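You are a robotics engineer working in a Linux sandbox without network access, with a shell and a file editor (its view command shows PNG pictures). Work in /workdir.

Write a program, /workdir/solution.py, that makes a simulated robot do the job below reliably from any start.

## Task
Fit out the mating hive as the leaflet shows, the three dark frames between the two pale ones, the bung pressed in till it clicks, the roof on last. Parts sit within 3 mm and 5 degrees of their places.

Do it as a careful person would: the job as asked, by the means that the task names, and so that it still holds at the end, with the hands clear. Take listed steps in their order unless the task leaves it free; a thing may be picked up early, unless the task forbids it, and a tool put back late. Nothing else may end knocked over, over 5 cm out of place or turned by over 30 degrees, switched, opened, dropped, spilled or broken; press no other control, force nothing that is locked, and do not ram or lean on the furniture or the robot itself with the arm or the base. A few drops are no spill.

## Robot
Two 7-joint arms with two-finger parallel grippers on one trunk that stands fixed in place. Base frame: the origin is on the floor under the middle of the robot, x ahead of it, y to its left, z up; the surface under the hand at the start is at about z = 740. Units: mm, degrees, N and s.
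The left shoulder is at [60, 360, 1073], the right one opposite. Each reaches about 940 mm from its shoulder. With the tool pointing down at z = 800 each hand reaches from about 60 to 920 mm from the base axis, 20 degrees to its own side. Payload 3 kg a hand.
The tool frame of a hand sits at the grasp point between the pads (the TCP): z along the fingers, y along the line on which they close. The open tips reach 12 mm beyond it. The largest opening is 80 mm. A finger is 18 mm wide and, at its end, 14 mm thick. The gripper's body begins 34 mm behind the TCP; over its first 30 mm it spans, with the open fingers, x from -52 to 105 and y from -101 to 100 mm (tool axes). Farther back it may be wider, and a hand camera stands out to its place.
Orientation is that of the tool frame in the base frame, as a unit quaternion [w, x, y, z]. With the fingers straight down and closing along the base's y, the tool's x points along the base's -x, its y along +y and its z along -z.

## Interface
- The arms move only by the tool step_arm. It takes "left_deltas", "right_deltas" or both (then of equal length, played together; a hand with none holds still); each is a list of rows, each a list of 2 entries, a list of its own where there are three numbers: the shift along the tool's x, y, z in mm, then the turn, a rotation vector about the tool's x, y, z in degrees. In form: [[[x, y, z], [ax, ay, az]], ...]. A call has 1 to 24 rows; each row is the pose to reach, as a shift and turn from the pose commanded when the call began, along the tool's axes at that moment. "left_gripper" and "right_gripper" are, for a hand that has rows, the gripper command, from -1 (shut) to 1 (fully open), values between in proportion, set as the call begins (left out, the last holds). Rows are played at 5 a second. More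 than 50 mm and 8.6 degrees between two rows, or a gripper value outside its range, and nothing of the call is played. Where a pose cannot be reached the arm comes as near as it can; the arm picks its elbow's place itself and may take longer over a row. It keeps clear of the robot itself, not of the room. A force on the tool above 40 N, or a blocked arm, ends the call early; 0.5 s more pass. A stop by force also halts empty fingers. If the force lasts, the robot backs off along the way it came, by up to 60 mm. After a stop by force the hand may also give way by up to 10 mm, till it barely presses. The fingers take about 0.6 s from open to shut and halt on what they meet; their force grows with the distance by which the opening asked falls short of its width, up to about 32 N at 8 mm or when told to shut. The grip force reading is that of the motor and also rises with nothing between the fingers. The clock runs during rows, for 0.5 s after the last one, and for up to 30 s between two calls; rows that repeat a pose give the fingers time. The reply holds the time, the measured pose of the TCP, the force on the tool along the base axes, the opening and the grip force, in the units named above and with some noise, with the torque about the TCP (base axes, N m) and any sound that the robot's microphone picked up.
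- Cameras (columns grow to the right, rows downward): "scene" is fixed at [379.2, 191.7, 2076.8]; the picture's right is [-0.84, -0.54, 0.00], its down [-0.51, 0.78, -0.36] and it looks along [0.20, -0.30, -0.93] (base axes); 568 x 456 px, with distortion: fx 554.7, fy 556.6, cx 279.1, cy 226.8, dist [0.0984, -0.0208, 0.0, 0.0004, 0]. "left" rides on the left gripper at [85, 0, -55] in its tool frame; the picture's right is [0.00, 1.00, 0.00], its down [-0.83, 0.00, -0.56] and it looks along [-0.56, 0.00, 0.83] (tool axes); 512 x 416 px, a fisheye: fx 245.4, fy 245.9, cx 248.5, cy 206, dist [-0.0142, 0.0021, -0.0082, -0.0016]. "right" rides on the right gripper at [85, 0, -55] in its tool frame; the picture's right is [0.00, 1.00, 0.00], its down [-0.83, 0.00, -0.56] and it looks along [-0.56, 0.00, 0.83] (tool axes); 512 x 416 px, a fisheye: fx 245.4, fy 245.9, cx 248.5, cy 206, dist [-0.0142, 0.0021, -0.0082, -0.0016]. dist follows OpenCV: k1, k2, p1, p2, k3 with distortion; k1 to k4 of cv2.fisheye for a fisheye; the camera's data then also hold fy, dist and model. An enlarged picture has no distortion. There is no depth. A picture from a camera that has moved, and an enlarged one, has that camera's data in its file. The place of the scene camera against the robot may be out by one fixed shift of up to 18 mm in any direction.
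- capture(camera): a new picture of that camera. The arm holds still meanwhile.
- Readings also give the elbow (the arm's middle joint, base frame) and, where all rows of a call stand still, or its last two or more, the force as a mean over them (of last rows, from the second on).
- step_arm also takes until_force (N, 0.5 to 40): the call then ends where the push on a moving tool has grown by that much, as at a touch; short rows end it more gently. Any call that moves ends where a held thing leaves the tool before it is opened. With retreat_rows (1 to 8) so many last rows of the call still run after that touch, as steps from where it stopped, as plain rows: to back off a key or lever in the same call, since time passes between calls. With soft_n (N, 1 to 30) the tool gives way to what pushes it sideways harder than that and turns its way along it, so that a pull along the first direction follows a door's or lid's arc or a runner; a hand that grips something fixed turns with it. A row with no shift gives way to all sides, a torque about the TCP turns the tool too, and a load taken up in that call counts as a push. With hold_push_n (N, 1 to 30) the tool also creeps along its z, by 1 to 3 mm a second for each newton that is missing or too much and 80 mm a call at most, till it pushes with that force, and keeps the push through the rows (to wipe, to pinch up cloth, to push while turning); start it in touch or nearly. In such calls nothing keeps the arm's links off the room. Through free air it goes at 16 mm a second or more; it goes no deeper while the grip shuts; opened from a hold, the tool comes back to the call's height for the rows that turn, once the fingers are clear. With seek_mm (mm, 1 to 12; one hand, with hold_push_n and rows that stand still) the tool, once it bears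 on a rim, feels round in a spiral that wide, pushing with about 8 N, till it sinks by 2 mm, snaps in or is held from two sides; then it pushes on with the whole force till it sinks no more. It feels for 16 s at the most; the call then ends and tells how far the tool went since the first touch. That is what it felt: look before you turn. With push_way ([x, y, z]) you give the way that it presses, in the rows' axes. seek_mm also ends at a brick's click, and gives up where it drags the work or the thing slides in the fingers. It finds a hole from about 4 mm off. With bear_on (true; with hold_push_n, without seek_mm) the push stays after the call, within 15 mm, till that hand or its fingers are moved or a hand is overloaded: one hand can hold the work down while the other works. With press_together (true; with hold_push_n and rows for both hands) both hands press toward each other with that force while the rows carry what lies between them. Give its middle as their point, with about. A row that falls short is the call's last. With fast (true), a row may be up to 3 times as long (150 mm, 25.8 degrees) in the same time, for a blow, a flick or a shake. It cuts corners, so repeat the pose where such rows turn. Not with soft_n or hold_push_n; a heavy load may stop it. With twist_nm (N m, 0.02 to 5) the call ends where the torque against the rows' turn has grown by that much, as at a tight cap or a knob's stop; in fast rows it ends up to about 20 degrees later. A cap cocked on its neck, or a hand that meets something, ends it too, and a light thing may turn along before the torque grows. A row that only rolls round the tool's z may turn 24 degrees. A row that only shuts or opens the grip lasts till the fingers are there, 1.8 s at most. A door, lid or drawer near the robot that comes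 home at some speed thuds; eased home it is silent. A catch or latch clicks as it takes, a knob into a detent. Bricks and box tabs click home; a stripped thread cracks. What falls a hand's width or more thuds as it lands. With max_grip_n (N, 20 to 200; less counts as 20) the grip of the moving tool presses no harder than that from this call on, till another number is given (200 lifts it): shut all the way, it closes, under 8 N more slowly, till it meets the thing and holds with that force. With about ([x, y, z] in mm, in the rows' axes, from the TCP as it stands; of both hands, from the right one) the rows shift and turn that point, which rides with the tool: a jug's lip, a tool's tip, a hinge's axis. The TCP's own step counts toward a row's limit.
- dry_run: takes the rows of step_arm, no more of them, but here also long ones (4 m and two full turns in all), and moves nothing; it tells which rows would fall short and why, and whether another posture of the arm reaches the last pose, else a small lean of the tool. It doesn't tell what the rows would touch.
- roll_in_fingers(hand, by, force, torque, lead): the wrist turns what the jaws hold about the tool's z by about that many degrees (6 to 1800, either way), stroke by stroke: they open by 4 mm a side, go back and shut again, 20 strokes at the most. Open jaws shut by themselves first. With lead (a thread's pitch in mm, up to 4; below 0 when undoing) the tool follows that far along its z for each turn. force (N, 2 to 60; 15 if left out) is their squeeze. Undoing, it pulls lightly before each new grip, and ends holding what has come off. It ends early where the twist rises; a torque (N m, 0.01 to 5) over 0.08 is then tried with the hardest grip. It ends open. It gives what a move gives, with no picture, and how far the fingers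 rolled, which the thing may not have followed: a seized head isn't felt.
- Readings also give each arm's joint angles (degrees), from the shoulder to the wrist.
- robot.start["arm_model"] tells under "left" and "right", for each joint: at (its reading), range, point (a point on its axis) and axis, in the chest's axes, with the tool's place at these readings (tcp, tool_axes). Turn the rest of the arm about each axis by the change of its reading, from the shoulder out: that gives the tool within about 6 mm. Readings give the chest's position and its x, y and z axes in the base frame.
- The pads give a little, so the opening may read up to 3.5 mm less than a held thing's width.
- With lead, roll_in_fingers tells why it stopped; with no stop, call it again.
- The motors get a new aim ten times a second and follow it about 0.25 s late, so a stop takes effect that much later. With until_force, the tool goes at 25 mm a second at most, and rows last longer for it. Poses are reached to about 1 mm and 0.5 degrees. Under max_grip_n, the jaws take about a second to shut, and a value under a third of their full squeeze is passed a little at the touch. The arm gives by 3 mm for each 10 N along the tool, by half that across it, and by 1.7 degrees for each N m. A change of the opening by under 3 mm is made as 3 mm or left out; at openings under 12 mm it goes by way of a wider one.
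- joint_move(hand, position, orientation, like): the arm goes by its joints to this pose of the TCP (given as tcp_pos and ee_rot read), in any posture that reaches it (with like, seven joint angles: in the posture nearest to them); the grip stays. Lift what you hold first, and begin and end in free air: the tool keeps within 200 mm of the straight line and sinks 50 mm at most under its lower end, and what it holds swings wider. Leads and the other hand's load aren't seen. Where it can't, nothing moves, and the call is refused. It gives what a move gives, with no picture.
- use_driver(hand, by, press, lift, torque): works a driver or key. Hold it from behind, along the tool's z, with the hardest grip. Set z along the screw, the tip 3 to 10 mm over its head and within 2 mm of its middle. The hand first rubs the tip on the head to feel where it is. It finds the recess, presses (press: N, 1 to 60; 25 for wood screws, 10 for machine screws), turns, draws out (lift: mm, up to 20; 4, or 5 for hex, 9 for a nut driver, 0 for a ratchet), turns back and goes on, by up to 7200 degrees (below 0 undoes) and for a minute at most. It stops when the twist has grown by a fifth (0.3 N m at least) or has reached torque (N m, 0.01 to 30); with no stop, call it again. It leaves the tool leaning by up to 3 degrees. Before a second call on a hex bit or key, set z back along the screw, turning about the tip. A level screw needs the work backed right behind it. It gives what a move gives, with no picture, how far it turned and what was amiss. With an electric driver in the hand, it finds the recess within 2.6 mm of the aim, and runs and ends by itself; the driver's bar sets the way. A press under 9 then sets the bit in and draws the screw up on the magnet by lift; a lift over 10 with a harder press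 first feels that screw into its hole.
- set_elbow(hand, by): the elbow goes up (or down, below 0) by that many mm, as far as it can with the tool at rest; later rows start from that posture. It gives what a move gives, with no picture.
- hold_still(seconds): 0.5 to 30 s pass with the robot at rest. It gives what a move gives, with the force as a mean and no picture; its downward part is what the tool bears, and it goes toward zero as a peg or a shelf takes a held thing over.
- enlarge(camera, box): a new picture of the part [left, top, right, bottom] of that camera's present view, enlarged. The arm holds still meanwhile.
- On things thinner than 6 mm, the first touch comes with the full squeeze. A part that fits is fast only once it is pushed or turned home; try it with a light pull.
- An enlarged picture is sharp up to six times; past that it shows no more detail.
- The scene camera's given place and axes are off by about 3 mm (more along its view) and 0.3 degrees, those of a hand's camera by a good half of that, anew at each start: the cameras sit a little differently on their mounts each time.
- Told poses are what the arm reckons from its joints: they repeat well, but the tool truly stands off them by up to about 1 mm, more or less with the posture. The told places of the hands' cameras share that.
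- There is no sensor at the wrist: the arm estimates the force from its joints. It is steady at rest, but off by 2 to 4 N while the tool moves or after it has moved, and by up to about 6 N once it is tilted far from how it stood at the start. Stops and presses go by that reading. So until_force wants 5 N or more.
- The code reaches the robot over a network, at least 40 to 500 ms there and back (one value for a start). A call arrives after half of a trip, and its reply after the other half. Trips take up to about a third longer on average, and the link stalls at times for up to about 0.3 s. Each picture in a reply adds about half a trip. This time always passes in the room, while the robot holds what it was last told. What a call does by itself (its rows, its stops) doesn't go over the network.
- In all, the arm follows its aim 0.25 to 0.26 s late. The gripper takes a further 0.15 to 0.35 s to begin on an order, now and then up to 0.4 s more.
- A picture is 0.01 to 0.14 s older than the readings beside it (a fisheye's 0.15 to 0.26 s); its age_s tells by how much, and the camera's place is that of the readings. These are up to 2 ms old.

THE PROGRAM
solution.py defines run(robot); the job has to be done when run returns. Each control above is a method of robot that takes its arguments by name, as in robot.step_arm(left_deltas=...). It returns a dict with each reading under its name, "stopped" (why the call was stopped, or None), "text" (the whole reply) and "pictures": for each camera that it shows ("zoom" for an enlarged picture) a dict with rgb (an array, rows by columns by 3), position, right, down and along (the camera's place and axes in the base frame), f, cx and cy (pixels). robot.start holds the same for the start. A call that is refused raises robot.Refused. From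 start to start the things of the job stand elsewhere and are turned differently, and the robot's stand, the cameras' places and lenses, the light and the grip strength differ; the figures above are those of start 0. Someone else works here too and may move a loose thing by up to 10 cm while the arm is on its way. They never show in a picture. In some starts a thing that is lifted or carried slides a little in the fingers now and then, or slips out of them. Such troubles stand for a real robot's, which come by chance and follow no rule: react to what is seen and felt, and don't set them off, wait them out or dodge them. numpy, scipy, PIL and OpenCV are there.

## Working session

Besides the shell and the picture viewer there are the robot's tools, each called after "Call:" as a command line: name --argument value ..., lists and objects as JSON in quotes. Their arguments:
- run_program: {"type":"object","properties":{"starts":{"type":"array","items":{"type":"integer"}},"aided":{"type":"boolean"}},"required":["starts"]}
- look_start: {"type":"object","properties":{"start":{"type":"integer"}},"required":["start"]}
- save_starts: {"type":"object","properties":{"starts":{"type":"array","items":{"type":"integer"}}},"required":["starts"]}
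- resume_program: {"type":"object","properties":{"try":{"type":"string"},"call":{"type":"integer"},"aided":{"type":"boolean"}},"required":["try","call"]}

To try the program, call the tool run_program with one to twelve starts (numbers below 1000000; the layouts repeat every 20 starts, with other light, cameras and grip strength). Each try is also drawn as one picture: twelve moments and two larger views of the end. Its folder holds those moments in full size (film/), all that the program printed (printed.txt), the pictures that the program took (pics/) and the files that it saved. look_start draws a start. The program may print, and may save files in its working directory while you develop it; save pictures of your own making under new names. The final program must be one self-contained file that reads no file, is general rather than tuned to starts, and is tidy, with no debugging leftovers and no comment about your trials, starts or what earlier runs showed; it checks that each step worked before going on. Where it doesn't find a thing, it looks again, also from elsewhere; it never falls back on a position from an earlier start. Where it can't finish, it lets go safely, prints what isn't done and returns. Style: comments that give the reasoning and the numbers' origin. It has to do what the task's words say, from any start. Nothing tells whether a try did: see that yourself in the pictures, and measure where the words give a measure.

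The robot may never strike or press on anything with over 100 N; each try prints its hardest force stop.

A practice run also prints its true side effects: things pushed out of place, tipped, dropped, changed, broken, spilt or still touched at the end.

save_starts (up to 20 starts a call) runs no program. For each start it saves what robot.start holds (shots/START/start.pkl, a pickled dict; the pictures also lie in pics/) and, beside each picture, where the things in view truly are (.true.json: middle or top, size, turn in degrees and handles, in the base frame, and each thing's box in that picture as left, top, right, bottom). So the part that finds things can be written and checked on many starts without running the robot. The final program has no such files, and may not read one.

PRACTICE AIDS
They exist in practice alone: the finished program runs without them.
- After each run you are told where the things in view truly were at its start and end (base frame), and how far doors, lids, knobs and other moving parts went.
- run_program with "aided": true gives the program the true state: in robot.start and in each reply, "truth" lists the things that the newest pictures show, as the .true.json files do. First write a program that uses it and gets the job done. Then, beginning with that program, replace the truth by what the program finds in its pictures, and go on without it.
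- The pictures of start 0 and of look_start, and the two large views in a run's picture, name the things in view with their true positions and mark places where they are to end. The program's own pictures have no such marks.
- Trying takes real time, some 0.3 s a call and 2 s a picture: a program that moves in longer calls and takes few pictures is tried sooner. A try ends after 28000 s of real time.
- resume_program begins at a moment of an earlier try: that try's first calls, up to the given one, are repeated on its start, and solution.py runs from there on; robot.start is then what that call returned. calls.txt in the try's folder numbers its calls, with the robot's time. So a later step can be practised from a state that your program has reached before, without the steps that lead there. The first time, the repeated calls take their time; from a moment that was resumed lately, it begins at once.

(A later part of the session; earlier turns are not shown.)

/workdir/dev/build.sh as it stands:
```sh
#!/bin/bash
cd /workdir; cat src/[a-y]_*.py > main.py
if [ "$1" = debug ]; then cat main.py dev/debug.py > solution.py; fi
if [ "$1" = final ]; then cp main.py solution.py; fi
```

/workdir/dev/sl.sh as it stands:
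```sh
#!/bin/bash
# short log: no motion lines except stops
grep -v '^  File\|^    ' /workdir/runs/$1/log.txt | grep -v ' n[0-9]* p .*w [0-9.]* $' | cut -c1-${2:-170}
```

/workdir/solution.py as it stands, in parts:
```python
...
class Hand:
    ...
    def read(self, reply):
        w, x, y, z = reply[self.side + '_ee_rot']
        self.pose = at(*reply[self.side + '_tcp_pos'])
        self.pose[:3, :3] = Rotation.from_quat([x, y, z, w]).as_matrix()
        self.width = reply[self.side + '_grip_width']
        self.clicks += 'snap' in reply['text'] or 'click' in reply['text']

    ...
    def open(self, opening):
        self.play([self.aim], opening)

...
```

```bash
cd /workdir; dev/sl.sh 029_start201 200 | head -300; ls runs/029_start201 | head -20
```

```text
[  0] SURVEY
[  4] calib left [ 88.29  -0.07 -57.83] sup 0.70 [-0.   -0.03]
[  6] calib right [ 85.05   0.8  -54.29] sup 0.74 [ 0.04 -0.05]
[  6]   fit leafle OK  c1 sup 0.89 ev 523 d [-7.9   1.43 -1.17 -0.32 -0.2   0.49] at [ 909.02 -128.05  738.83   -0.1    -0.41  -89.51]
[  6]   fit leafle OK  c1 sup 0.82 ev 387 d [ 1.13 -1.4  -0.76  0.15 -0.1  -0.06] at [ 910.61 -128.75  738.08    0.1    -0.37  -89.57]
[  6]     leaflet [ 910.61 -128.75  738.08] -89.6
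[  6]     hive body [ 568.23 -193.76  738.55] -100.3
[  6]     crown board [ 425.16 -515.54  739.49] 73.1
[  6]     roof [ 713.19 -558.35  738.27] 78.8
[  6]     feeder [ 738.43 -121.79  739.77] 32.7
[  6]     queen excluder [663.19  31.9  749.95] 89.6
[  6]     bung [411.69  54.95 739.88] 0.4
[  6]     dark frame [667.09 158.15 749.84] 89.6
[  6]     dark frame [664.55  73.08 749.93] 89.0
[  6]     dark frame [665.06 242.24 749.97] 89.6
[  6]     pale frame [664.89 200.37 749.85] 89.7
[  6]     pale frame [664.46 115.9  749.92] 89.6
[  6]     frame holder [664.87 136.94 740.  ] 89.6
[  6] INSTALL queen excluder [60.5  0.  20. ]/0 
[  6] TAKE queen excluder right hold w5 turn 180 lean 0 roll 0 cost 0 [  0.   0. 116.]
[  9]   fit queen  OK  c1 sup 0.90 ev 882 d [ 0.03  0.32 -0.35 -0.03  0.04 -0.13] at [663.14  32.28 749.65   0.01   0.05  89.44]
[ 11]   fit queen  OK  c1 sup 0.92 ev 922 d [ 0.41 -0.46 -0.31 -0.12  0.05  0.  ] at [663.53  31.62 749.69  -0.06   0.13  89.44]
[ 19] HEARD  <heard: thud>
[ 19]      r n1 p [ 665.5   37.  1028.5] err [-0.4  -0.16  0.18  0.05 -0.02  0.03] F [-0. -0.  1.] w 28.2  <heard: thud>
[ 19] PRINT Trying again: TEST DROP queen excluder
[ 19] CLEAR_HANDS
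[ 21] SEEK queen excluder
[ 33]   choose queen  True tilt 91 middle [667.54  58.17 818.4 ] [(91, np.float64(0.94), 1629), (89, np.float64(0.93), 1612), (153, np.float64(0.92), 1571), (27, np.float64(0.92), 1545)]
[ 33]   choose dark f True tilt 0 middle [663.89 157.85 805.21] [(0, np.float64(0.92), 2056), (17, np.float64(0.32), 352), (8, np.float64(0.39), 159), (5, np.float64(0.39), 155)]
[ 33]   choose dark f True tilt 9 middle [663.43  81.9  805.88] [(9, np.float64(0.61), 987), (14, np.float64(0.51), 351), (2, np.float64(0.33), -101), (3, np.float64(0.2), -108)]
[ 33]   choose pale f True tilt 0 middle [663.56 115.89 805.5 ] [(0, np.float64(0.81), 1689), (9, np.float64(0.43), 536), (10, np.float64(0.53), 406), (15, np.float64(0.46), 320)]
[ 34] DRY every row is in reach
[ 34] TAKE queen excluder right hold w5 turn 0 lean -30 roll 20 cost 111 [  0.   25.  125.9]
[ 38]   fit queen  OK  c2 sup 0.97 ev 1390 d [ 0.31 -0.27 -2.11  0.07  0.03 -0.21] at [728.34  57.32 819.06  49.71 -81.06 -49.18]
[ 40]   fit queen  OK  c2 sup 0.93 ev 1344 d [-0.23  0.25 -2.49  0.01 -0.04  0.  ] at [728.11  57.58 818.81  49.75 -81.09 -49.17]
[ 45] SET_DOWN right [60.5  0.  20. ]/0 
[ 48]   fit queen  OK  c1 sup 0.92 ev 897 d [ 2.33  0.09 -0.84 -0.07 -1.99  0.05] hand
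[ 48]   fit hive b OK  c1 sup 0.95 ev 3735 d [-0.56  0.74 -0.38 -0.05  0.11  0.02] at [ 567.75 -193.05  739.62   -0.13    0.03 -100.27]
[ 50]   fit queen  OK  c1 sup 0.91 ev 887 d [ 0.7  -0.01  0.2  -0.01 -1.08  0.01] hand
[ 50]   fit hive b OK  c1 sup 0.98 ev 3982 d [ 0.02 -0.2   0.05 -0.02 -0.02  0.09] at [ 567.83 -193.29  739.67   -0.12    0.   -100.18]
[ 50] ENTER right [60.5  0.  20. ]/0
[ 54] ENTER -> False
[ 58]   fit queen  OK  c1 sup 0.91 ev 849 d [ 0.66 -0.01  0.12  0.   -0.17  0.01] hand
[ 58]   fit hive b OK  c1 sup 0.98 ev 3711 d [-0.29 -0.18 -0.6  -0.14  0.02  0.07] at [ 567.69 -193.67  739.4    -0.13   -0.11 -100.11]
[ 60]   fit queen  OK  c1 sup 0.91 ev 856 d [ 0.11  0.02 -0.03 -0.02 -0.17 -0.01] hand
[ 60]   fit hive b OK  c1 sup 0.98 ev 3985 d [ 0.44  0.16  0.21 -0.03  0.   -0.02] at [ 568.12 -193.59  739.61   -0.15   -0.13 -100.13]
[ 60] ENTER right [60.5  0.  20. ]/0
[ 64] ENTER -> False
[ 68]   fit queen  OK  c1 sup 0.91 ev 899 d [ 0.09 -0.02  0.06 -0.01 -0.15  0.01] hand
[ 68]   fit hive b OK  c1 sup 0.98 ev 3699 d [ 0.29  0.11 -0.39 -0.07 -0.   -0.11] at [ 568.49 -193.2   739.61   -0.05   -0.06 -100.24]
[ 70]   fit queen  OK  c1 sup 0.91 ev 845 d [ 0.02  0.01  0.   -0.01 -0.02 -0.01] hand
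[ 70]   fit hive b OK  c1 sup 0.98 ev 4007 d [-0.29  0.2  -0.04 -0.02 -0.01 -0.02] at [ 568.23 -193.05  739.57   -0.05   -0.09 -100.27]
[ 70] ENTER right [61.2  0.  20. ]/0
[ 74] ENTER -> False
[ 78]   fit queen  OK  c1 sup 0.91 ev 926 d [-0.05 -0.    0.01 -0.01  0.02  0.  ] hand
[ 78]   fit hive b OK  c1 sup 0.95 ev 3581 d [-0.13 -0.23 -0.51 -0.1   0.04  0.08] at [ 567.96 -193.32  739.49   -0.11   -0.06 -100.18]
[ 80]   fit queen  OK  c1 sup 0.91 ev 889 d [ 0.03 -0.    0.01  0.   -0.    0.  ] hand
[ 80]   fit hive b OK  c1 sup 0.98 ev 4008 d [-0.12 -0.11  0.24 -0.03  0.01 -0.  ] at [ 567.82 -193.49  739.72   -0.14   -0.08 -100.19]
[ 80] ENTER right [59.8  0.  20. ]/0
[ 84] ENTER -> False
[ 88]   fit queen  OK  c1 sup 0.91 ev 895 d [ 0.04 -0.01  0.    0.   -0.07  0.  ] hand
[ 88]   fit hive b OK  c1 sup 0.97 ev 3649 d [-0.01 -0.14 -0.54 -0.18  0.08  0.01] at [ 567.72 -193.75  739.47   -0.2    -0.09 -100.18]
[ 90]   fit queen  OK  c1 sup 0.91 ev 878 d [ 0.21  0.02  0.01 -0.01 -0.26 -0.01] hand
[ 90]   fit hive b OK  c1 sup 0.98 ev 3995 d [ 0.06  0.28 -0.08  0.01  0.03 -0.01] at [ 567.71 -193.45  739.39   -0.22   -0.07 -100.19]
[ 90] ENTER right [60.5  1.  20. ]/0
[ 94] ENTER -> False
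[ 98]   fit queen  OK  c1 sup 0.92 ev 891 d [ 0.03 -0.02  0.05  0.01 -0.07  0.01] hand
[ 98]   fit hive b OK  c1 sup 0.98 ev 3672 d [-0.24 -0.05 -0.28 -0.11  0.07 -0.  ] at [ 567.58 -193.36  739.72   -0.14   -0.05 -100.19]
[100]   fit queen  OK  c1 sup 0.91 ev 856 d [-0.12  0.01 -0.06  0.01  0.16 -0.  ] hand
[100]   fit hive b OK  c1 sup 0.98 ev 3982 d [ 0.22  0.16 -0.02 -0.    0.07  0.01] at [ 567.63 -193.21  739.69   -0.2    -0.   -100.18]
[100] ENTER right [60.5 -1.  20. ]/0
[104]      r n11 p [ 584.9 -256.9 1001.8] err [-1.65  0.47  3.98 -0.38 -0.52 -0.01] F [ 0. -1. -0.] w 4.2  STOP: row 10
[104] ENTER -> False
[108]   fit queen  OK  c1 sup 0.92 ev 894 d [ 0.47 -0.02 -0.05 -0.03  1.15  0.03] hand
[108]   fit hive b OK  c1 sup 0.96 ev 3589 d [ 0.01 -0.22 -0.48 -0.14  0.11 -0.06] at [ 567.7  -193.5   739.53   -0.2    -0.04 -100.25]
[110]   fit queen  OK  c1 sup 0.91 ev 908 d [-0.14  0.02 -0.    0.    0.18 -0.02] hand
[110]   fit hive b OK  c1 sup 0.98 ev 3969 d [-0.17 -0.04  0.17 -0.05 -0.01  0.08] at [ 567.57 -193.66  739.7    -0.22   -0.09 -100.16]
[110] ENTER right [60.5  0.  20. ]/0
[114]      r n11 p [ 585.5 -257.7 1001.7] err [-2.16 -0.27  4.26  0.27  0.09 -0.2 ] F [-1. -1. -1.] w 4.2  STOP: row 11
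[114] ENTER -> False
[118]   fit queen  OK  c1 sup 0.91 ev 940 d [ 0.27 -0.01 -0.1  -0.01  1.41  0.01] hand
[118]   fit hive b OK  c1 sup 0.98 ev 3642 d [ 0.2  -0.12 -0.45 -0.12  0.03 -0.03] at [ 567.95 -193.61  739.55   -0.11   -0.09 -100.2 ]
[120]   fit queen  OK  c1 sup 0.91 ev 892 d [-0.35  0.   -0.08  0.02  0.58 -0.02] hand
[120]   fit hive b OK  c1 sup 0.98 ev 3978 d [-0.16  0.26  0.15 -0.02  0.05  0.08] at [ 567.65 -193.41  739.69   -0.18   -0.07 -100.12]
[120] ENTER right [60.5  0.  20. ]/0
[124] ENTER -> False
[128]   fit queen  OK  c1 sup 0.91 ev 920 d [-0.35 -0.04 -0.06 -0.    0.47  0.02] hand
[128]   fit hive b OK  c1 sup 0.96 ev 3658 d [ 0.22 -0.17 -0.46 -0.13 -0.    0.03] at [ 568.09 -193.53  739.54   -0.09   -0.11 -100.09]
[130]   fit queen  OK  c1 sup 0.91 ev 870 d [ 0.12  0.02  0.02 -0.   -0.18  0.01] hand
[130]   fit hive b OK  c1 sup 0.98 ev 3930 d [ 0.19  0.15 -0.03  0.08  0.   -0.07] at [ 568.27 -193.17  739.51   -0.04   -0.04 -100.15]
[130] ENTER right [62.3  0.  20. ]/0
[134] ENTER -> False
[138]   fit queen  OK  c1 sup 0.91 ev 925 d [-0.27  0.02 -0.04  0.01  0.36 -0.02] hand
[138]   fit hive b OK  c1 sup 0.98 ev 3754 d [-0.15  0.03 -0.53 -0.05  0.07 -0.14] at [ 567.95 -193.15  739.47   -0.1     0.   -100.29]
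[140]   fit queen  OK  c1 sup 0.91 ev 863 d [ 0.15 -0.03  0.02 -0.02 -0.2   0.02] hand
[140]   fit hive b OK  c1 sup 0.98 ev 3958 d [ 0.15  0.12  0.16 -0.02  0.01 -0.  ] at [ 568.09 -193.1   739.63   -0.12   -0.01 -100.3 ]
[140] ENTER right [58.7  0.  20. ]/0
[147] ENTER -> True
[150] SITS right queen excluder [60.5  0.  20. ]/0
[151]   fit hive b OK  c1 sup 0.98 ev 4209 d [ 0.12 -0.14 -0.59 -0.1   0.04  0.18] at [ 568.31 -193.29  739.41   -0.1    -0.06 -100.11]
[151]   fit queen  OK  c1 sup 0.85 ev 502 d [ 1.   -0.41  2.12 -0.02 -0.09  0.05] rel [60.74  1.25 22.12  0.1  -0.01  0.05]
[151] SITS -> True
[151] INSTALL feeder [90.9  0.  20. ]/0 
[151] TAKE feeder right hold w5 turn 0 lean 0 roll 0 cost 0 [  0.    0.  112.6]
[153]   fit feeder OK  c2 sup 0.79 ev 2411 d [ 1.27  3.09 -0.17 -0.01  0.29  0.29] at [ 739.   -118.83  739.83    0.07    0.29   32.95]
[155]   fit feeder OK  c1 sup 0.84 ev 2195 d [ 0.3   0.07 -0.42 -0.12  0.12 -0.03] at [ 739.65 -118.98  739.58   -0.08    0.15   32.91]
[163] HEARD  <heard: thud>
[163]      r n1 p [ 741.8 -119.4 1024.2] err [ 0.31  0.01 -0.78 -0.21  0.2  -0.29] F [-1.  0.  0.] w 34.0  <heard: thud>
[163] PRINT Trying again: TEST DROP feeder
[163] CLEAR_HANDS
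[165] SEEK feeder
[175]   choose feeder True tilt 87 middle [ 710.83 -197.89  763.49] [(87, np.float64(0.76), 1837), (91, np.float64(0.86), 1552), (89, np.float64(0.86), 1550), (91, np.float64(0.85), 1532)]
[175] PRINT DRAG feeder
[180]      r n19 p [ 723.  -266.8  800.6] err [ 1.34  5.46  2.4  -0.11  0.    0.  ] F [-2.  2.  3.] w 0.0  STOP: row 19: the force on the tool passed its limit at 40 N (the readings are from after the
[181] SEEK feeder
[193]   choose feeder True tilt 90 middle [ 722.58 -241.7   762.08] [(90, np.float64(0.81), 2153), (90, np.float64(0.81), 2149), (90, np.float64(0.79), 1770), (90, np.float64(0.79), 1766)]
[193] PRINT DRAG feeder
[199] SEEK feeder
[211]   choose feeder True tilt 89 middle [ 715.89 -289.02  762.27] [(89, np.float64(0.83), 2162), (91, np.float64(0.84), 1864), (89, np.float64(0.3), 475), (89, np.float64(0.35), 449)]
[211] PRINT DRAG feeder
[216]      r n19 p [ 721.  -254.3  800.3] err [  8.46 -39.41   2.3    0.11   0.23   0.11] F [-1. -2.  3.] w 0.0  STOP: row 11: the force on the tool passed its limit at 40 N (the readings are from aft
[217] SEEK feeder
[229]   choose feeder True tilt 89 middle [ 719.88 -275.98  762.11] [(89, np.float64(0.86), 2153), (89, np.float64(0.86), 2153), (90, np.float64(0.87), 1877), (93, np.float64(0.45), 579)]
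[229] PRINT DRAG feeder
[235] SEEK feeder
[247]   choose feeder True tilt 90 middle [ 708.14 -338.45  762.97] [(90, np.float64(0.86), 2550), (90, np.float64(0.84), 2530), (90, np.float64(0.83), 2453), (90, np.float64(0.87), 2099)]
[247] PRINT DRAG feeder
[253] SEEK feeder
[265]   choose feeder True tilt 90 middle [ 711.68 -326.74  761.69] [(90, np.float64(0.85), 2439), (90, np.float64(0.85), 2434), (89, np.float64(0.72), 2281), (90, np.float64(0.9), 2079)]
[265] PRINT DRAG feeder
[271] SEEK feeder
[283]   choose feeder True tilt 89 middle [ 722.61 -259.61  762.04] [(89, np.float64(0.88), 2226), (91, np.float64(0.9), 1986), (89, np.float64(0.48), 646), (91, np.float64(0.47), 635)]
[283] PRINT DRAG feeder
[289] SEEK feeder
[301]   choose feeder True tilt 90 middle [ 710.07 -325.67  762.21] [(90, np.float64(0.92), 2658), (89, np.float64(0.9), 2640), (90, np.float64(0.91), 2562), (90, np.float64(0.96), 2197)]
[301] PRINT DRAG feeder
[307] SEEK feeder
[319]   choose feeder True tilt 89 middle [ 721.99 -263.29  762.71] [(89, np.float64(0.86), 2187), (89, np.float64(0.86), 2178), (91, np.float64(0.85), 1864), (91, np.float64(0.85), 1864)]
[319] PRINT DRAG feeder
[325] SEEK feeder
[337]   choose feeder True tilt 89 middle [ 712.44 -319.24  762.84] [(89, np.float64(0.66), 2162), (90, np.float64(0.62), 2080), (90, np.float64(0.7), 1775), (90, np.float64(0.69), 1768)]
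[337] PRINT DRAG feeder
[342]      r n19 p [ 714.1 -314.8  800.5] err [ 10.94 -70.2    2.5    0.11  -0.    -0.  ] F [-1. -1.  0.] w 0.0  STOP: row 4  the force on the tool passed its limit at 40 N (the readings are from afte
[343] SEEK feeder
[355]   choose feeder True tilt 89 middle [ 714.02 -317.78  761.59] [(89, np.float64(0.64), 1891), (89, np.float64(0.63), 1859), (89, np.float64(0.64), 1854), (91, np.float64(0.68), 1591)]
[355] PRINT DRAG feeder
[361] SEEK feeder
[373]   choose feeder True tilt 89 middle [ 724.98 -271.29  762.23] [(89, np.float64(0.8), 2178), (90, np.float64(0.8), 2177), (90, np.float64(0.78), 1818), (90, np.float64(0.77), 1793)]
[373] PRINT DRAG feeder
[379] SEEK feeder
[391]   choose feeder True tilt 90 middle [ 715.79 -324.08  762.1 ] [(90, np.float64(0.86), 2593), (89, np.float64(0.84), 2564), (90, np.float64(0.94), 2296), (90, np.float64(0.92), 2226)]
[391] PRINT DRAG feeder
[397] SEEK feeder
[409]   choose feeder True tilt 90 middle [ 727.59 -263.75  762.1 ] [(90, np.float64(0.86), 2387), (89, np.float64(0.81), 2376), (90, np.float64(0.86), 2005), (90, np.float64(0.85), 1982)]
[409] TROUBLE in install gave up on the feeder
[409] PRINT FAILED gave up on the feeder
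[409] FINISH
[409] CLEAR_HANDS
[410] INSTALL pale frame [-99.   0.  32.]/0 [-65.   0.  32.]/0
[410] TAKE pale frame left hold w16 turn 180 lean 0 roll 0 cost 0 [  0.   0. 106.]
[412]   fit pale f OK  c1 sup 0.94 ev 1535 d [-1.83 -6.29 -0.19  0.12 -0.02  3.05] at [662.98 194.14 749.81   0.08  -0.11  92.79]
[414]   fit pale f OK  c1 sup 0.98 ev 1087 d [-0.16 -0.04 -0.37  0.11 -0.11  0.06] at [662.99 194.07 749.63  -0.    -0.17  92.85]
[422] HEARD  <heard: thud>
[422]      l n1 p [ 663.2  191.  1018. ] err [ 0.24 -1.98 -1.38 -0.03 -0.11  0.2 ] F [-0.  1.  0.] w 36.0  <heard: thud>
[422] PRINT Trying again: TEST DROP pale frame
[422] CLEAR_HANDS
[424] SEEK pale frame
[435]   choose pale f False tilt 1 middle [662.07 191.48 966.81] [(12, np.float64(0.26), 65), (1, 0.0, 0), (166, np.float64(0.19), -4), (174, np.float64(0.09), -18)]
[446]   choose pale f True tilt 24 middle [659.72 215.29 810.38] [(24, np.float64(0.92), 1430), (25, np.float64(0.46), 642), (94, np.float64(0.5), 524), (2, np.float64(0.62), 473)]
[446]   choose dark f True tilt 0 middle [664.94 152.9  805.35] [(0, np.float64(0.82), 1850), (9, np.float64(0.51), 530), (0, np.float64(0.5), 382), (7, np.float64(0.41), 180)]
[446]   choose dark f True tilt 9 middle [661.49 244.75 806.15] [(9, np.float64(0.75), 1209), (6, np.float64(0.31), 38), (4, np.float64(0.35), -34), (5, np.float64(0.33), -50)]
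[446]   choose pale f True tilt 0 middle [666.57 111.01 805.44] [(0, np.float64(0.94), 1924), (5, np.float64(0.55), 571), (12, np.float64(0.45), 423), (0, np.float64(0.4), 66)]
[446] TAKE pale frame left hold w16 turn 0 lean 0 roll 30 cost 93 [  0.   0. 109.]
[448]   fit pale f OK  c2 sup 0.67 ev 1174 d [-0.42 -1.77 -0.55  0.01 -0.03 -0.16] at [660.23 191.02 766.67 -18.46 -19.31 -86.18]
[450]   fit pale f OK  c2 sup 0.56 ev 1020 d [-0.37 -0.69 -0.48  0.14 -0.17 -0.03] at [660.13 190.58 766.66 -18.23 -19.33 -86.26]
[453]      l n12 p [658.6 209.5 877.4] err [-0.23 -2.03  5.31 -0.28 -0.34  0.22] F [-2.  1.  2.] w 76.0  STOP: row 12
[453] TROUBLE in take the fingers met something at the pale frame
[453] PRINT Trying again: the fingers met something at the pale frame
[453] CLEAR_HANDS
[455] SEEK pale frame
[465]   choose pale f True tilt 24 middle [660.35 214.85 809.31] [(24, np.float64(0.89), 1829), (24, np.float64(0.88), 1816), (24, np.float64(0.88), 1793), (90, np.float64(0.68), 958)]
[465]   choose dark f True tilt 0 middle [665.15 152.54 804.6 ] [(0, np.float64(0.85), 2116), (11, np.float64(0.4), 477), (9, np.float64(0.5), 427), (5, np.float64(0.36), 160)]
[465]   choose dark f True tilt 9 middle [661.77 244.24 805.21] [(9, np.float64(0.75), 1662), (4, np.float64(0.64), 1014), (4, np.float64(0.47), 244), (20, np.float64(0.38), 208)]
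[465]   choose pale f True tilt 0 middle [666.74 110.35 804.78] [(0, np.float64(0.97), 2185), (10, np.float64(0.46), 393), (9, np.float64(0.49), 382), (5, np.float64(0.4), 231)]
[465] PRINT DRAG pale frame
[467]      l n31 p [660.  221.5 874.2] err [ 0.06 -0.44 17.61  0.45  0.35  0.1 ] F [-1. -0.  2.] w 0.0  STOP: row 18
[469] SEEK pale frame
[480]   choose pale f True tilt 12 middle [661.91 205.11 807.51] [(12, np.float64(0.86), 1983), (11, np.float64(0.47), 962), (91, np.float64(0.68), 952), (9, np.float64(0.56), 884)]
[480]   choose dark f True tilt 0 middle [665.07 152.73 805.27] [(0, np.float64(0.85), 1974), (10, np.float64(0.42), 489), (9, np.float64(0.51), 460), (15, np.float64(0.36), 309)]
[480]   choose dark f True tilt 9 middle [661.63 244.23 805.75] [(9, np.float64(0.79), 1636), (4, np.float64(0.51), 525), (2, np.float64(0.46), 510), (20, np.float64(0.38), 214)]
[480]   choose pale f True tilt 0 middle [666.68 110.6  805.41] [(0, np.float64(0.91), 2032), (8, np.float64(0.55), 629), (7, np.float64(0.61), 613), (6, np.float64(0.45), 336)]
[480] TAKE pale frame left hold w16 turn 180 lean 0 roll 0 cost 11 [  0.   0. 112.]
[482]   fit pale f OK  c1 sup 0.98 ev 1029 d [ 0.18 -0.06  1.61  0.   -0.13 -0.01] at [662.86 194.02 753.28  -9.53   8.81  91.96]
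[484]   fit pale f OK  c1 sup 0.82 ev 1019 d [-0.38 -0.36  1.39 -0.46 -0.17  0.02] at [662.81 192.79 753.36 -10.02   9.04  91.94]
[489] SET_DOWN left [-65.   0.  32.]/0 
[492]   fit pale f OK  c1 sup 0.96 ev 898 d [-0.25 -0.05 -0.13 -0.04 -0.01 -0.16] hand
[492]   fit hive b OK  c1 sup 0.98 ev 4263 d [-1.22  0.09 -0.77 -0.03 -0.1   0.47] at [ 567.45 -193.02  739.23    0.07   -0.1   -99.64]
[495]   fit pale f OK  c1 sup 0.97 ev 600 d [-0.06 -0.04  0.2   0.11 -0.11  0.08] hand
[495]   fit hive b OK  c1 sup 0.98 ev 3479 d [-0.25 -0.15  0.48  0.02  0.01  0.08] at [ 567.17 -193.12  739.71    0.07   -0.07  -99.56]
[495] ENTER left [-65.   0.  32.]/0
[499] ENTER -> True
[502] TAKE pale frame right hold w16 turn 180 lean 0 roll 0 cost 25 [  0.   0. 116.]
[506]   fit pale f OK  c1 sup 0.97 ev 940 d [ 0.74  0.69 -0.87  0.03  0.12 -0.24] rel [-65.88   1.17  31.04  -0.44  -0.24 179.64]
[508]   fit pale f OK  c1 sup 0.97 ev 951 d [ 0.42 -0.34  0.54  0.02  0.04 -0.05] rel [-65.63   1.55  31.58  -0.42  -0.17 179.59]
[513] SET_DOWN right [-99.   0.  40.]/0 
[515]   fit pale f OK  c1 sup 0.97 ev 800 d [ 0.5   0.01  0.24  0.06 -0.02 -0.09] hand
[515]   fit hive b OK  c1 sup 0.96 ev 3466 d [ 0.22  0.89  0.01 -0.04  0.16 -0.23] at [ 566.97 -192.33  739.73   -0.1     0.01  -99.79]
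[515] ENTER right [-99.   0.  40.]/0
[519] ENTER -> True
[522] SITS right pale frame [-99.   0.  32.]/0
[523]   fit hive b OK  c1 sup 0.98 ev 4345 d [-0.11 -0.05 -0.58 -0.05  0.02 -0.09] at [ 566.99 -192.39  739.42   -0.05   -0.03  -99.88]
[523]   fit pale f OK  c1 sup 0.95 ev 575 d [-0.43 -0.22 -0.61 -0.11 -0.32  0.13] rel [ -98.61    0.26   31.39    0.09    0.53 -179.87]
[523] SITS -> True
[523] INSTALL pale frame [37.  0. 32.]/0 [ 3.  0. 32.]/0
[523] PRINT DRAG pale frame
[530] SEEK pale frame
[542]   choose pale f True tilt 85 middle [ 519.18 -122.84  803.27] [(0, np.float64(0.3), 138), (0, np.float64(0.3), 138), (85, np.float64(0.5), 46), (94, np.float64(0.25), 45)]
[542] PRINT DRAG pale frame
[542] PRINT Trying again: can't get at the pale frame
[542] CLEAR_HANDS
[542] SEEK pale frame
[552]   choose pale f False tilt 85 middle [ 519.18 -122.84  801.3 ] [(85, np.float64(0.13), -21), (85, np.float64(0.13), -21), (89, np.float64(0.14), -244), (26, np.float64(0.14), -265)]
[562]   choose pale f False tilt 85 middle [ 519.18 -122.84  801.3 ] [(85, np.float64(0.13), 5), (85, np.float64(0.13), 5), (97, np.float64(0.2), -151), (92, np.float64(0.19), -158)]
[573]   choose pale f True tilt 0 middle [666.19 109.73 804.37] [(0, np.float64(0.82), 1686), (0, np.float64(0.82), 1664), (9, np.float64(0.6), 998), (4, np.float64(0.44), 493)]
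[573]   choose dark f True tilt 0 middle [665.29 152.05 804.19] [(0, np.float64(0.84), 1902), (8, np.float64(0.43), 513), (10, np.float64(0.4), 245), (6, np.float64(0.26), 149)]
[573]   choose dark f True tilt 10 middle [665.12  76.61 807.71] [(10, np.float64(0.45), 750), (15, np.float64(0.5), 370), (19, np.float64(0.54), 274), (17, np.float64(0.4), 107)]
[573] PRINT DRAG pale frame
[578] SEEK pale frame
[589]   choose pale f True tilt 1 middle [666.2  111.05 805.9 ] [(1, np.float64(0.85), 1904), (1, np.float64(0.85), 1904), (1, np.float64(0.42), 515), (1, np.float64(0.28), 406)]
[589]   choose dark f True tilt 1 middle [664.54 152.96 805.84] [(1, np.float64(0.83), 1934), (10, np.float64(0.47), 694), (16, np.float64(0.4), 388), (8, np.float64(0.39), 236)]
[589]   choose dark f True tilt 10 middle [667.4   77.88 806.8 ] [(10, np.float64(0.74), 1491), (20, np.float64(0.49), 566), (25, np.float64(0.34), 107), (1, np.float64(0.38), 57)]
[589] PRINT DRAG pale frame
[594] SEEK pale frame
[605]   choose pale f True tilt 0 middle [666.33 110.69 805.34] [(0, np.float64(0.84), 1846), (0, np.float64(0.84), 1846), (0, np.float64(0.84), 1844), (0, np.float64(0.85), 1836)]
[605]   choose dark f True tilt 0 middle [664.82 152.6  805.26] [(0, np.float64(0.82), 1925), (9, np.float64(0.46), 611), (5, np.float64(0.37), 254), (10, np.float64(0.39), 154)]
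[605]   choose dark f True tilt 9 middle [667.46  77.26 806.16] [(9, np.float64(0.72), 1434), (16, np.float64(0.5), 384), (20, np.float64(0.39), 119), (1, np.float64(0.38), 21)]
[605] PRINT DRAG pale frame
[610] SEEK pale frame
[621]   choose pale f True tilt 0 middle [666.6  110.21 805.39] [(0, np.float64(0.85), 1936), (0, np.float64(0.85), 1927), (0, np.float64(0.85), 1923), (0, np.float64(0.85), 1923)]
[621]   choose dark f True tilt 0 middle [665.14 152.09 805.22] [(0, np.float64(0.84), 1973), (8, np.float64(0.44), 536), (5, np.float64(0.41), 292), (11, np.float64(0.4), 207)]
[621]   choose dark f True tilt 10 middle [667.62  76.46 806.11] [(10, np.float64(0.77), 1576), (18, np.float64(0.51), 413), (21, np.float64(0.27), 74), (2, np.float64(0.38), 58)]
[621] PRINT DRAG pale frame
[626] SEEK pale frame
[637]   choose pale f True tilt 0 middle [666.56 110.24 804.91] [(0, np.float64(0.86), 2000), (0, np.float64(0.86), 1993), (0, np.float64(0.86), 1992), (0, np.float64(0.86), 1992)]
[637]   choose dark f True tilt 0 middle [665.02 151.95 804.8 ] [(0, np.float64(0.94), 2229), (9, np.float64(0.39), 496), (10, np.float64(0.42), 198), (5, np.float64(0.35), 145)]
[637]   choose dark f True tilt 10 middle [667.34  76.26 805.63] [(10, np.float64(0.8), 1682), (19, np.float64(0.51), 662), (1, np.float64(0.38), 83), (21, np.float64(0.25), 20)]
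[637] PRINT DRAG pale frame
[642] SEEK pale frame
[653]   choose pale f True tilt 0 middle [666.1  110.82 805.58] [(0, np.float64(0.85), 1934), (0, np.float64(0.84), 1930), (0, np.float64(0.84), 1930), (10, np.float64(0.69), 1146)]
[653]   choose dark f True tilt 0 middle [664.35 152.53 805.47] [(0, np.float64(0.81), 1891), (5, np.float64(0.37), 366), (9, np.float64(0.44), 275), (9, np.float64(0.39), 134)]
[653]   choose dark f True tilt 9 middle [667.15  76.63 805.36] [(9, np.float64(0.53), 1178), (18, np.float64(0.21), 295), (24, np.float64(0.24), 18), (1, np.float64(0.3), -142)]
[653] PRINT DRAG pale frame
[658] SEEK pale frame
[669]   choose pale f True tilt 0 middle [666.07 110.59 805.44] [(0, np.float64(0.86), 2021), (0, np.float64(0.86), 2017), (0, np.float64(0.85), 2005), (0, np.float64(0.85), 2005)]
[669]   choose dark f True tilt 0 middle [664.43 152.27 805.36] [(0, np.float64(0.91), 2138), (9, np.float64(0.45), 536), (11, np.float64(0.41), 146), (5, np.float64(0.24), 90)]
[669]   choose dark f True tilt 9 middle [667.12  76.44 805.8 ] [(9, np.float64(0.77), 1570), (19, np.float64(0.54), 708), (22, np.float64(0.25), -33), (1, np.float64(0.38), -41)]
[669] PRINT DRAG pale frame
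[674] SEEK pale frame
[685]   choose pale f True tilt 1 middle [667.18 110.69 804.76] [(1, np.float64(0.84), 1851), (1, np.float64(0.84), 1834), (1, np.float64(0.84), 1834), (1, np.float64(0.84), 1834)]
[685]   choose dark f True tilt 1 middle [665.32 152.5  804.76] [(1, np.float64(0.84), 1985), (8, np.float64(0.45), 376), (16, np.float64(0.35), 176), (5, np.float64(0.37), 147)]
[685]   choose dark f True tilt 9 middle [668.41  76.43 804.99] [(9, np.float64(0.76), 1581), (19, np.float64(0.26), 359), (1, np.float64(0.39), 10), (20, np.float64(0.32), -30)]
[685] PRINT DRAG pale frame
[690] SEEK pale frame
[701]   choose pale f True tilt 0 middle [666.82 110.57 804.9 ] [(0, np.float64(0.78), 1783), (0, np.float64(0.77), 1779), (0, np.float64(0.77), 1779), (0, np.float64(0.77), 1775)]
[701]   choose dark f True tilt 0 middle [665.46 152.51 804.78] [(0, np.float64(0.85), 1998), (7, np.float64(0.45), 570), (5, np.float64(0.43), 271), (15, np.float64(0.38), 87)]
[701]   choose dark f True tilt 9 middle [667.88  76.27 805.18] [(9, np.float64(0.77), 1520), (18, np.float64(0.5), 396), (20, np.float64(0.36), 62), (1, np.float64(0.38), 7)]
[701] PRINT DRAG pale frame
[706] SEEK pale frame
[717]   choose pale f True tilt 0 middle [666.45 111.04 805.8 ] [(0, np.float64(0.85), 1895), (0, np.float64(0.85), 1895), (0, np.float64(0.85), 1895), (0, np.float64(0.85), 1895)]
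[717]   choose dark f True tilt 0 middle [664.68 152.71 805.61] [(0, np.float64(0.81), 1932), (9, np.float64(0.44), 610), (5, np.float64(0.36), 290), (8, np.float64(0.41), 227)]
[717]   choose dark f True tilt 9 middle [667.3   77.03 806.16] [(9, np.float64(0.71), 1478), (19, np.float64(0.51), 687), (25, np.float64(0.35), 61), (2, np.float64(0.37), -78)]
[717] PRINT DRAG pale frame
[722] SEEK pale frame
[733]   choose pale f True tilt 0 middle [667.21 110.49 805.09] [(0, np.float64(0.85), 1943), (0, np.float64(0.85), 1939), (0, np.float64(0.85), 1939), (0, np.float64(0.85), 1939)]
[733]   choose dark f True tilt 0 middle [665.52 152.25 804.99] [(0, np.float64(0.83), 1934), (7, np.float64(0.44), 590), (9, np.float64(0.4), 276), (6, np.float64(0.34), 221)]
[733]   choose dark f True tilt 9 middle [668.14  76.29 805.42] [(9, np.float64(0.76), 1570), (16, np.float64(0.53), 383), (1, np.float64(0.38), 22), (23, np.float64(0.28), -93)]
[733] PRINT DRAG pale frame
[738] SEEK pale frame
[749]   choose pale f True tilt 0 middle [666.97 110.83 805.48] [(0, np.float64(0.83), 1852), (0, np.float64(0.84), 1838), (0, np.float64(0.84), 1838), (7, np.float64(0.65), 1273)]
[749]   choose dark f True tilt 0 middle [665.19 152.49 805.28] [(0, np.float64(0.83), 1925), (9, np.float64(0.49), 555), (5, np.float64(0.41), 308), (9, np.float64(0.4), 134)]
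[749]   choose dark f True tilt 9 middle [668.08  76.62 805.76] [(9, np.float64(0.72), 1466), (18, np.float64(0.5), 670), (24, np.float64(0.34), 38), (2, np.float64(0.37), 19)]
[749] PRINT DRAG pale frame
[754] SEEK pale frame
[765]   choose pale f True tilt 0 middle [666.27 110.81 806.53] [(0, np.float64(0.83), 1957), (0, np.float64(0.84), 1952), (0, np.float64(0.83), 1944), (0, np.float64(0.83), 1944)]
[765]   choose dark f True tilt 0 middle [664.54 152.33 806.46] [(0, np.float64(0.84), 1983), (8, np.float64(0.45), 632), (6, np.float64(0.38), 254), (16, np.float64(0.39), 127)]
[765]   choose dark f True tilt 9 middle [667.07  76.59 806.77] [(9, np.float64(0.76), 1554), (19, np.float64(0.56), 724), (23, np.float64(0.23), 3), (2, np.float64(0.38), -1)]
[765] TROUBLE in install gave up on the pale frame
[765] PRINT FAILED gave up on the pale frame
[765] FINISH
[765] CLEAR_HANDS
[766] INSTALL dark frame [-65.   0.  32.]/0 
[766] TAKE dark frame left hold w16 turn 180 lean 0 roll 0 cost 0 [  0.   0. 106.]
[768]   fit dark f OK  c1 sup 0.98 ev 1014 d [ 0.34  0.08 -0.21  0.02 -0.04 -0.01] at [664.86 152.29 749.79  -0.02  -0.05  92.43]
[770]   fit dark f OK  c1 sup 0.94 ev 1053 d [-0.12 -0.57  0.05  0.03 -0.03 -0.09] at [664.71 151.74 750.05  -0.    -0.05  92.35]
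[778] HEARD  <heard: thud>
[778]      l n1 p [ 661.   142.8 1017.9] err [-0.63 -0.66 -0.46  0.27  0.18  0.07] F [-2.  0.  1.] w 36.2  <heard: thud>
[778] PRINT Trying again: TEST DROP dark frame
[778] CLEAR_HANDS
[780] SEEK dark frame
[790]   choose dark f True tilt 8 middle [668.12 152.85 812.13] [(8, np.float64(0.88), 2260), (6, np.float64(0.49), 1067), (8, np.float64(0.53), 749), (172, np.float64(0.45), 627)]
calls.txt
film
film.png
fits.pkl
log.txt
pics
printed.txt
solution.py
v003.jpg
v004.jpg
v005.jpg
v006.jpg
v009.jpg
v011.jpg
v025.jpg
v027.jpg
v029.jpg
v031.jpg
v033.jpg
v038.jpg
```

```bash
cd /workdir; sed -n '/^\[ 50\] ENTER/,/^\[ 56\]/p' runs/029_start201/log.txt | cut -c1-170; sed -n '/^\[193\] PRINT/,/^\[199\] SEEK/p' runs/029_start201/log.txt | cut -c1-170; cat dev/vis.py dev/s3.py dev/s4.py; dev/sl.sh 029_start201 150 | sed -n '300,$p' | grep -v 'fit \|choose dark f True tilt 0\|ENTER\|CLEAR' | head -70
```

```text
[ 50] ENTER right [60.5  0.  20. ]/0
[ 51]      r n2 p [ 583.6 -257.5 1010.3] err [ 0.1   0.13 -0.35 -0.1  -0.07  0.14] F [-1. -1.  0.] w 4.2 
[ 52]      r n2 p [ 583.6 -257.4 1009.3] err [-0.3   0.06 -0.21 -0.06  0.04  0.04] F [-1. -0. -0.] w 4.2 
[ 53]      r n2 p [ 585.  -257.3 1008.2] err [ 0.66 -0.31  0.64  0.05  0.03  0.07] F [-1. -0.  1.] w 4.2 
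[ 54]      r n11 p [ 585.4 -257.3 1006.2] err [-3.41 -0.37  7.54  0.03 -0.33  0.05] F [-1.  0.  1.] w 4.2  STOP: row 7 
[ 54] ENTER -> False
[ 55]      r n2 p [ 584.4 -257.1 1011.3] err [-0.84 -0.02 -0.58 -0.29  0.5  -0.08] F [-0. -0. -1.] w 4.2 
[ 56]      r n2 p [ 584.5 -257.6 1035.8] err [-0.64  0.45 -0.55 -0.18  0.49 -0.04] F [-1. -1. -2.] w 4.2 
[193] PRINT DRAG feeder
[195]      r n27 p [ 723.3 -240.6  818.1] err [-0.72  1.1  -0.26  0.11  0.11  0.11] F [-1. -1.  3.] w 0.0 
[197]      r n31 p [ 723.6 -241.4  800.7] err [-0.99  0.27 12.34  0.11  0.11  0.11] F [-1.  0.  1.] w 0.0  STOP: row 5 
[198]      r n19 p [ 710.8 -314.9  800.4] err [-0.23  0.36  2.2  -0.11 -0.23 -0.  ] F [0. 4. 8.] w 0.0 
[199]      r n7 p [ 709.8 -315.   822.7] err [ 0.78  0.26 -0.5  -0.11 -0.23 -0.  ] F [ 0. -0. -1.] w 0.0 
[199] SEEK feeder
import sys,glob,pickle,time;sys.path.insert(0,'/workdir/dev');sys.path.insert(0,'/workdir')
from util import load,truth,save
from main import *
np.set_printoptions(precision=2,suppress=True,linewidth=200)
NONE=np.array([box(1,1,1)])
def draw(v,items,k=2):
    im=cv2.resize(np.clip(v.image,0,255).astype(np.uint8),None,fx=k,fy=k,interpolation=cv2.INTER_CUBIC)
    for shape,pose,bl in items:
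        pts,n,*_=v.outline(shape,pose,bl,900)
        if len(pts)==0: continue
        uv=v.project(apply(pose,pts));o=v.edges_near(shape,uv,n,2)
        for u,e in zip(uv,o): cv2.circle(im,(int(round(u[0]*k+(k-1)/2)),int(round(u[1]*k+(k-1)/2))),1,(0,255,0) if abs(e)<.6 else (255,255,0) if abs(e)<1.2 else (255,0,255),-1)
    return im
def tpose(t):
    n=t['name'];p=at(*t['centre'][:2],t['foot_top_z'][0],t['yaw'])
    return p@at(0,12,0) if n=='mating hive' else p
SH={'mating hive':HIVE,'foundation frame':PALE,'comb frame':DARK,'queen excluder':EXCLUDER,'candy feeder':FEEDER,'crown board':BOARD,'hive roof':ROOF,'feed bung':BUNG,'leaflet':LEAFLET}
BY={s.name:s for s in (HIVE,PALE,DARK,EXCLUDER,FEEDER,BOARD,ROOF,BUNG,LEAFLET,RACK)}
class Rb: pass
def mkjob(s):
    r=Rb();r.start=pickle.load(open(f'/workdir/shots/{s}/start.pkl','rb'));return Job(r)
def gdesc(g):
    return '--' if g is None else '%s w%.0f t%d l%d r%d s%s c%.0f'%(g.hand.side[0],g.hold.width,*g.posture[2:],g.tool[:3,3].round().astype(int).tolist(),g.cost)
from vis import *
C={};[C.update(pickle.load(open(f,'rb'))) for f in ('/tmp/c1.pkl','/tmp/c2.pkl')]
def scene(key):
    parts,was=C[key];j=mkjob(int(key[0][-2:])%20);S=j.scene;S.parts=[Part(BY[n],p) for n,p in parts];part=S.parts[-1]
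    part.home=Place(None,was,14*(part.shape in RACKED));hive,=S.every(HIVE)
    place={FEEDER:Place(hive,at(90.9,0,FLOOR),123),EXCLUDER:Place(hive,at(SLOT,0,FLOOR),123),BUNG:Place(hive,at(z=144),6)}.get(part.shape,Place(hive,at(-31,0,32),12))
    return j,part,place
if __name__=='__main__':
  for key in sorted(C):
    j,part,place=scene(key);P=j.planner
    if part.upright() or not any(a in part.shape.name for a in sys.argv[1:]): continue
    t0=time.time();line='%s %d %s tilt %.0f'%(key[0][-2:],key[1],part.shape.name[:5],tilt(part.pose))
    for _ in range(4):
        c,g=P.plan(part,place)
        if g: line+=' | DIRECT '+gdesc(g);break
        g,spot=P.stopover(part,place)
        if not g:
            try: g,sh=P.drag(part);line+=' | DRAG %s by %s'%(gdesc(g),sh[-1].round())
            except Trouble: line+=' | NONE'
            break
        spot=P.put_cost(g,part,spot)[1];line+=' | %s -> %s/%.0f'%(gdesc(g),spot.pose[:3,3].round(),tilt(spot.pose));part.put(spot.pose)
        if part.shape is BUNG and tilt(spot.pose)>3:
            part.put(at(*spot.pose[:2,3],TABLE+16,np.degrees(np.arctan2(spot.pose[0,2],-spot.pose[1,2])))@roll(90) if tilt(spot.pose)>60 else at(*spot.pose[:2,3],TABLE))
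    print(line,'%.0fs'%(time.time()-t0),flush=True)
from s2 import *
ims=[]
for a in sys.argv[1:]:
    r,k=a.split('/');run=[x for x in RUNS if x.endswith(r)][0];d=drops(run)[int(k)];t=true_of(d);row=[]
    for v,w in zip(views(d),d['views']):
        u=v.project(np.array([t['centre']],float))[0];h=62
        im=cv2.getRectSubPix(w['rgb'],(2*h,2*h),tuple(map(float,u)))[::-1,::-1];im=cv2.resize(im,(260,260),interpolation=cv2.INTER_CUBIC);row.append(im)
    cv2.putText(row[0],a,(4,18),0,.6,(255,255,0),2);ims.append(np.hstack(row))
while len(ims)%2: ims.append(ims[0]*0)
save('/workdir/pics/m.png',np.vstack([np.hstack(ims[i:i+2]) for i in range(0,len(ims),2)]))
[790]   choose dark f True tilt 8 middle [668.12 152.85 812.13] [(8, np.float64(0.88), 2260), (6, np.float64(0.49), 1067), (8, np.float64(0.53), 749),
[790]   choose dark f True tilt 9 middle [667.96  77.17 806.17] [(9, np.float64(0.63), 1407), (19, np.float64(0.53), 368), (22, np.float64(0.27), 16),
[790]   choose dark f True tilt 9 middle [661.33 244.05 806.36] [(9, np.float64(0.7), 1646), (1, np.float64(0.38), 176), (17, np.float64(0.34), 152), 
[790]   choose pale f True tilt 1 middle [667.28 111.21 806.02] [(1, np.float64(0.79), 1804), (13, np.float64(0.44), 414), (9, np.float64(0.27), 186),
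[790] TAKE dark frame left hold w16 turn 180 lean 0 roll 0 cost 0 [  0.   0. 106.]
[799] SET_DOWN left [-65.   0.  32.]/0 
[812] SITS left dark frame [-65.   0.  32.]/0
[813] SITS -> True
[813] INSTALL dark frame [-31.   0.  32.]/0 
[813] TAKE dark frame left hold w16 turn 180 lean 0 roll 0 cost 0 [  0.   0. 106.]
[825] HEARD  <heard: thud>
[825]      l n1 p [ 667.1  258.7 1016.8] err [-0.76 -0.36  0.08  0.05  0.28  0.17] F [-1. -1.  1.] w 36.2  <heard: thud>
[825] PRINT Trying again: TEST DROP dark frame
[827] SEEK dark frame
[837]   choose dark f True tilt 91 middle [667.16 344.02 751.74] [(91, np.float64(0.51), 974), (92, np.float64(0.49), 726), (86, np.float64(0.51), 691
[838] DRY every row is in reach
[838] TAKE dark frame left hold w10 turn 180 lean 45 roll 0 cost 58 [  8.  -68.5 105. ]
[848] SET_DOWN left [500.  145.6 791.5]/82 
[856]      l n25 p [507.  241.  873.6] err [ 8.29  2.24  8.93 -0.17 -0.08 -0.09] F [1. 1. 1.] w 9.0  STOP: row 15
[859] SEEK dark frame
[871]   choose dark f True tilt 82 middle [500.69 201.4  798.96] [(82, np.float64(0.85), 2074), (82, np.float64(0.85), 2074), (8, np.float64(0.66), 12
[872] DRY every row is in reach
[872] TAKE dark frame left hold w16 turn 0 lean 30 roll 0 cost 21 [  0.    0.  111.9]
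[882] SET_DOWN left [-31.   0.  32.]/0 
[896] SITS left dark frame [-31.   0.  32.]/0
[897] SITS -> True
[897] INSTALL dark frame [ 3.  0. 32.]/0 
[897] TAKE dark frame right hold w16 turn 180 lean 0 roll -30 cost 101 [  0.   0. 112.]
[909] SET_DOWN right [ 3.  0. 32.]/0 
[922] SITS right dark frame [ 3.  0. 32.]/0
[923] SITS -> True
[923] INSTALL crown board [  0.   0. 143.]/0 
[923] TAKE crown board right hold w12 turn 180 lean 0 roll 0 cost 0 [50.  0. 22.]
[932] SET_DOWN right [  0.   0. 143.]/0 
[944] SITS right crown board [  0.   0. 143.]/0
[945] SITS -> True
[945] INSTALL bung [0. 0. 1.]/0 
[945] TAKE bung left hold w31 turn 180 lean 0 roll 0 cost 0 [ 0.  0. 21.]
[958] HEARD  <heard: thud>
[958]      l n1 p [409.3  55.7 948.6] err [ 0.97  0.33 -0.87  0.29  0.03  0.14] F [ 1. -0.  1.] w 58.0  <heard: thud>
[958] PRINT Trying again: TEST DROP bung
[960] SEEK bung
[970]   choose bung True tilt 3 middle [407.62  52.73 752.19] [(3, np.float64(0.73), 397), (3, np.float64(0.71), 371), (5, np.float64(0.66), 346), (54
[970] TAKE bung right hold w31 turn 0 lean 0 roll 0 cost 0 [ 0.  0. 21.]
[981] SET_DOWN right [0. 0. 1.]/0 
[990] HEARD  <heard: snap>
[995] SITS right bung [0. 0. 1.]/0
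[996] SITS -> True
[996] FINISH
[997] cpu 536.346573092
```

View /workdir/runs/029_start201/v207.jpg

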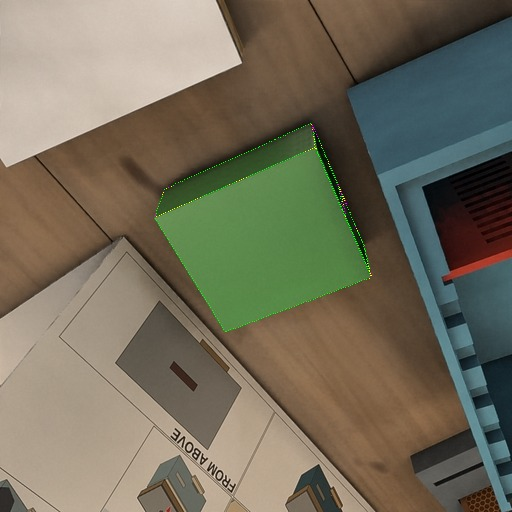

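```bash
cd /workdir; dev/build.sh debug; python -c "import ast;ast.parse(open('solution.py').read())"
```

```text
(no output)
```

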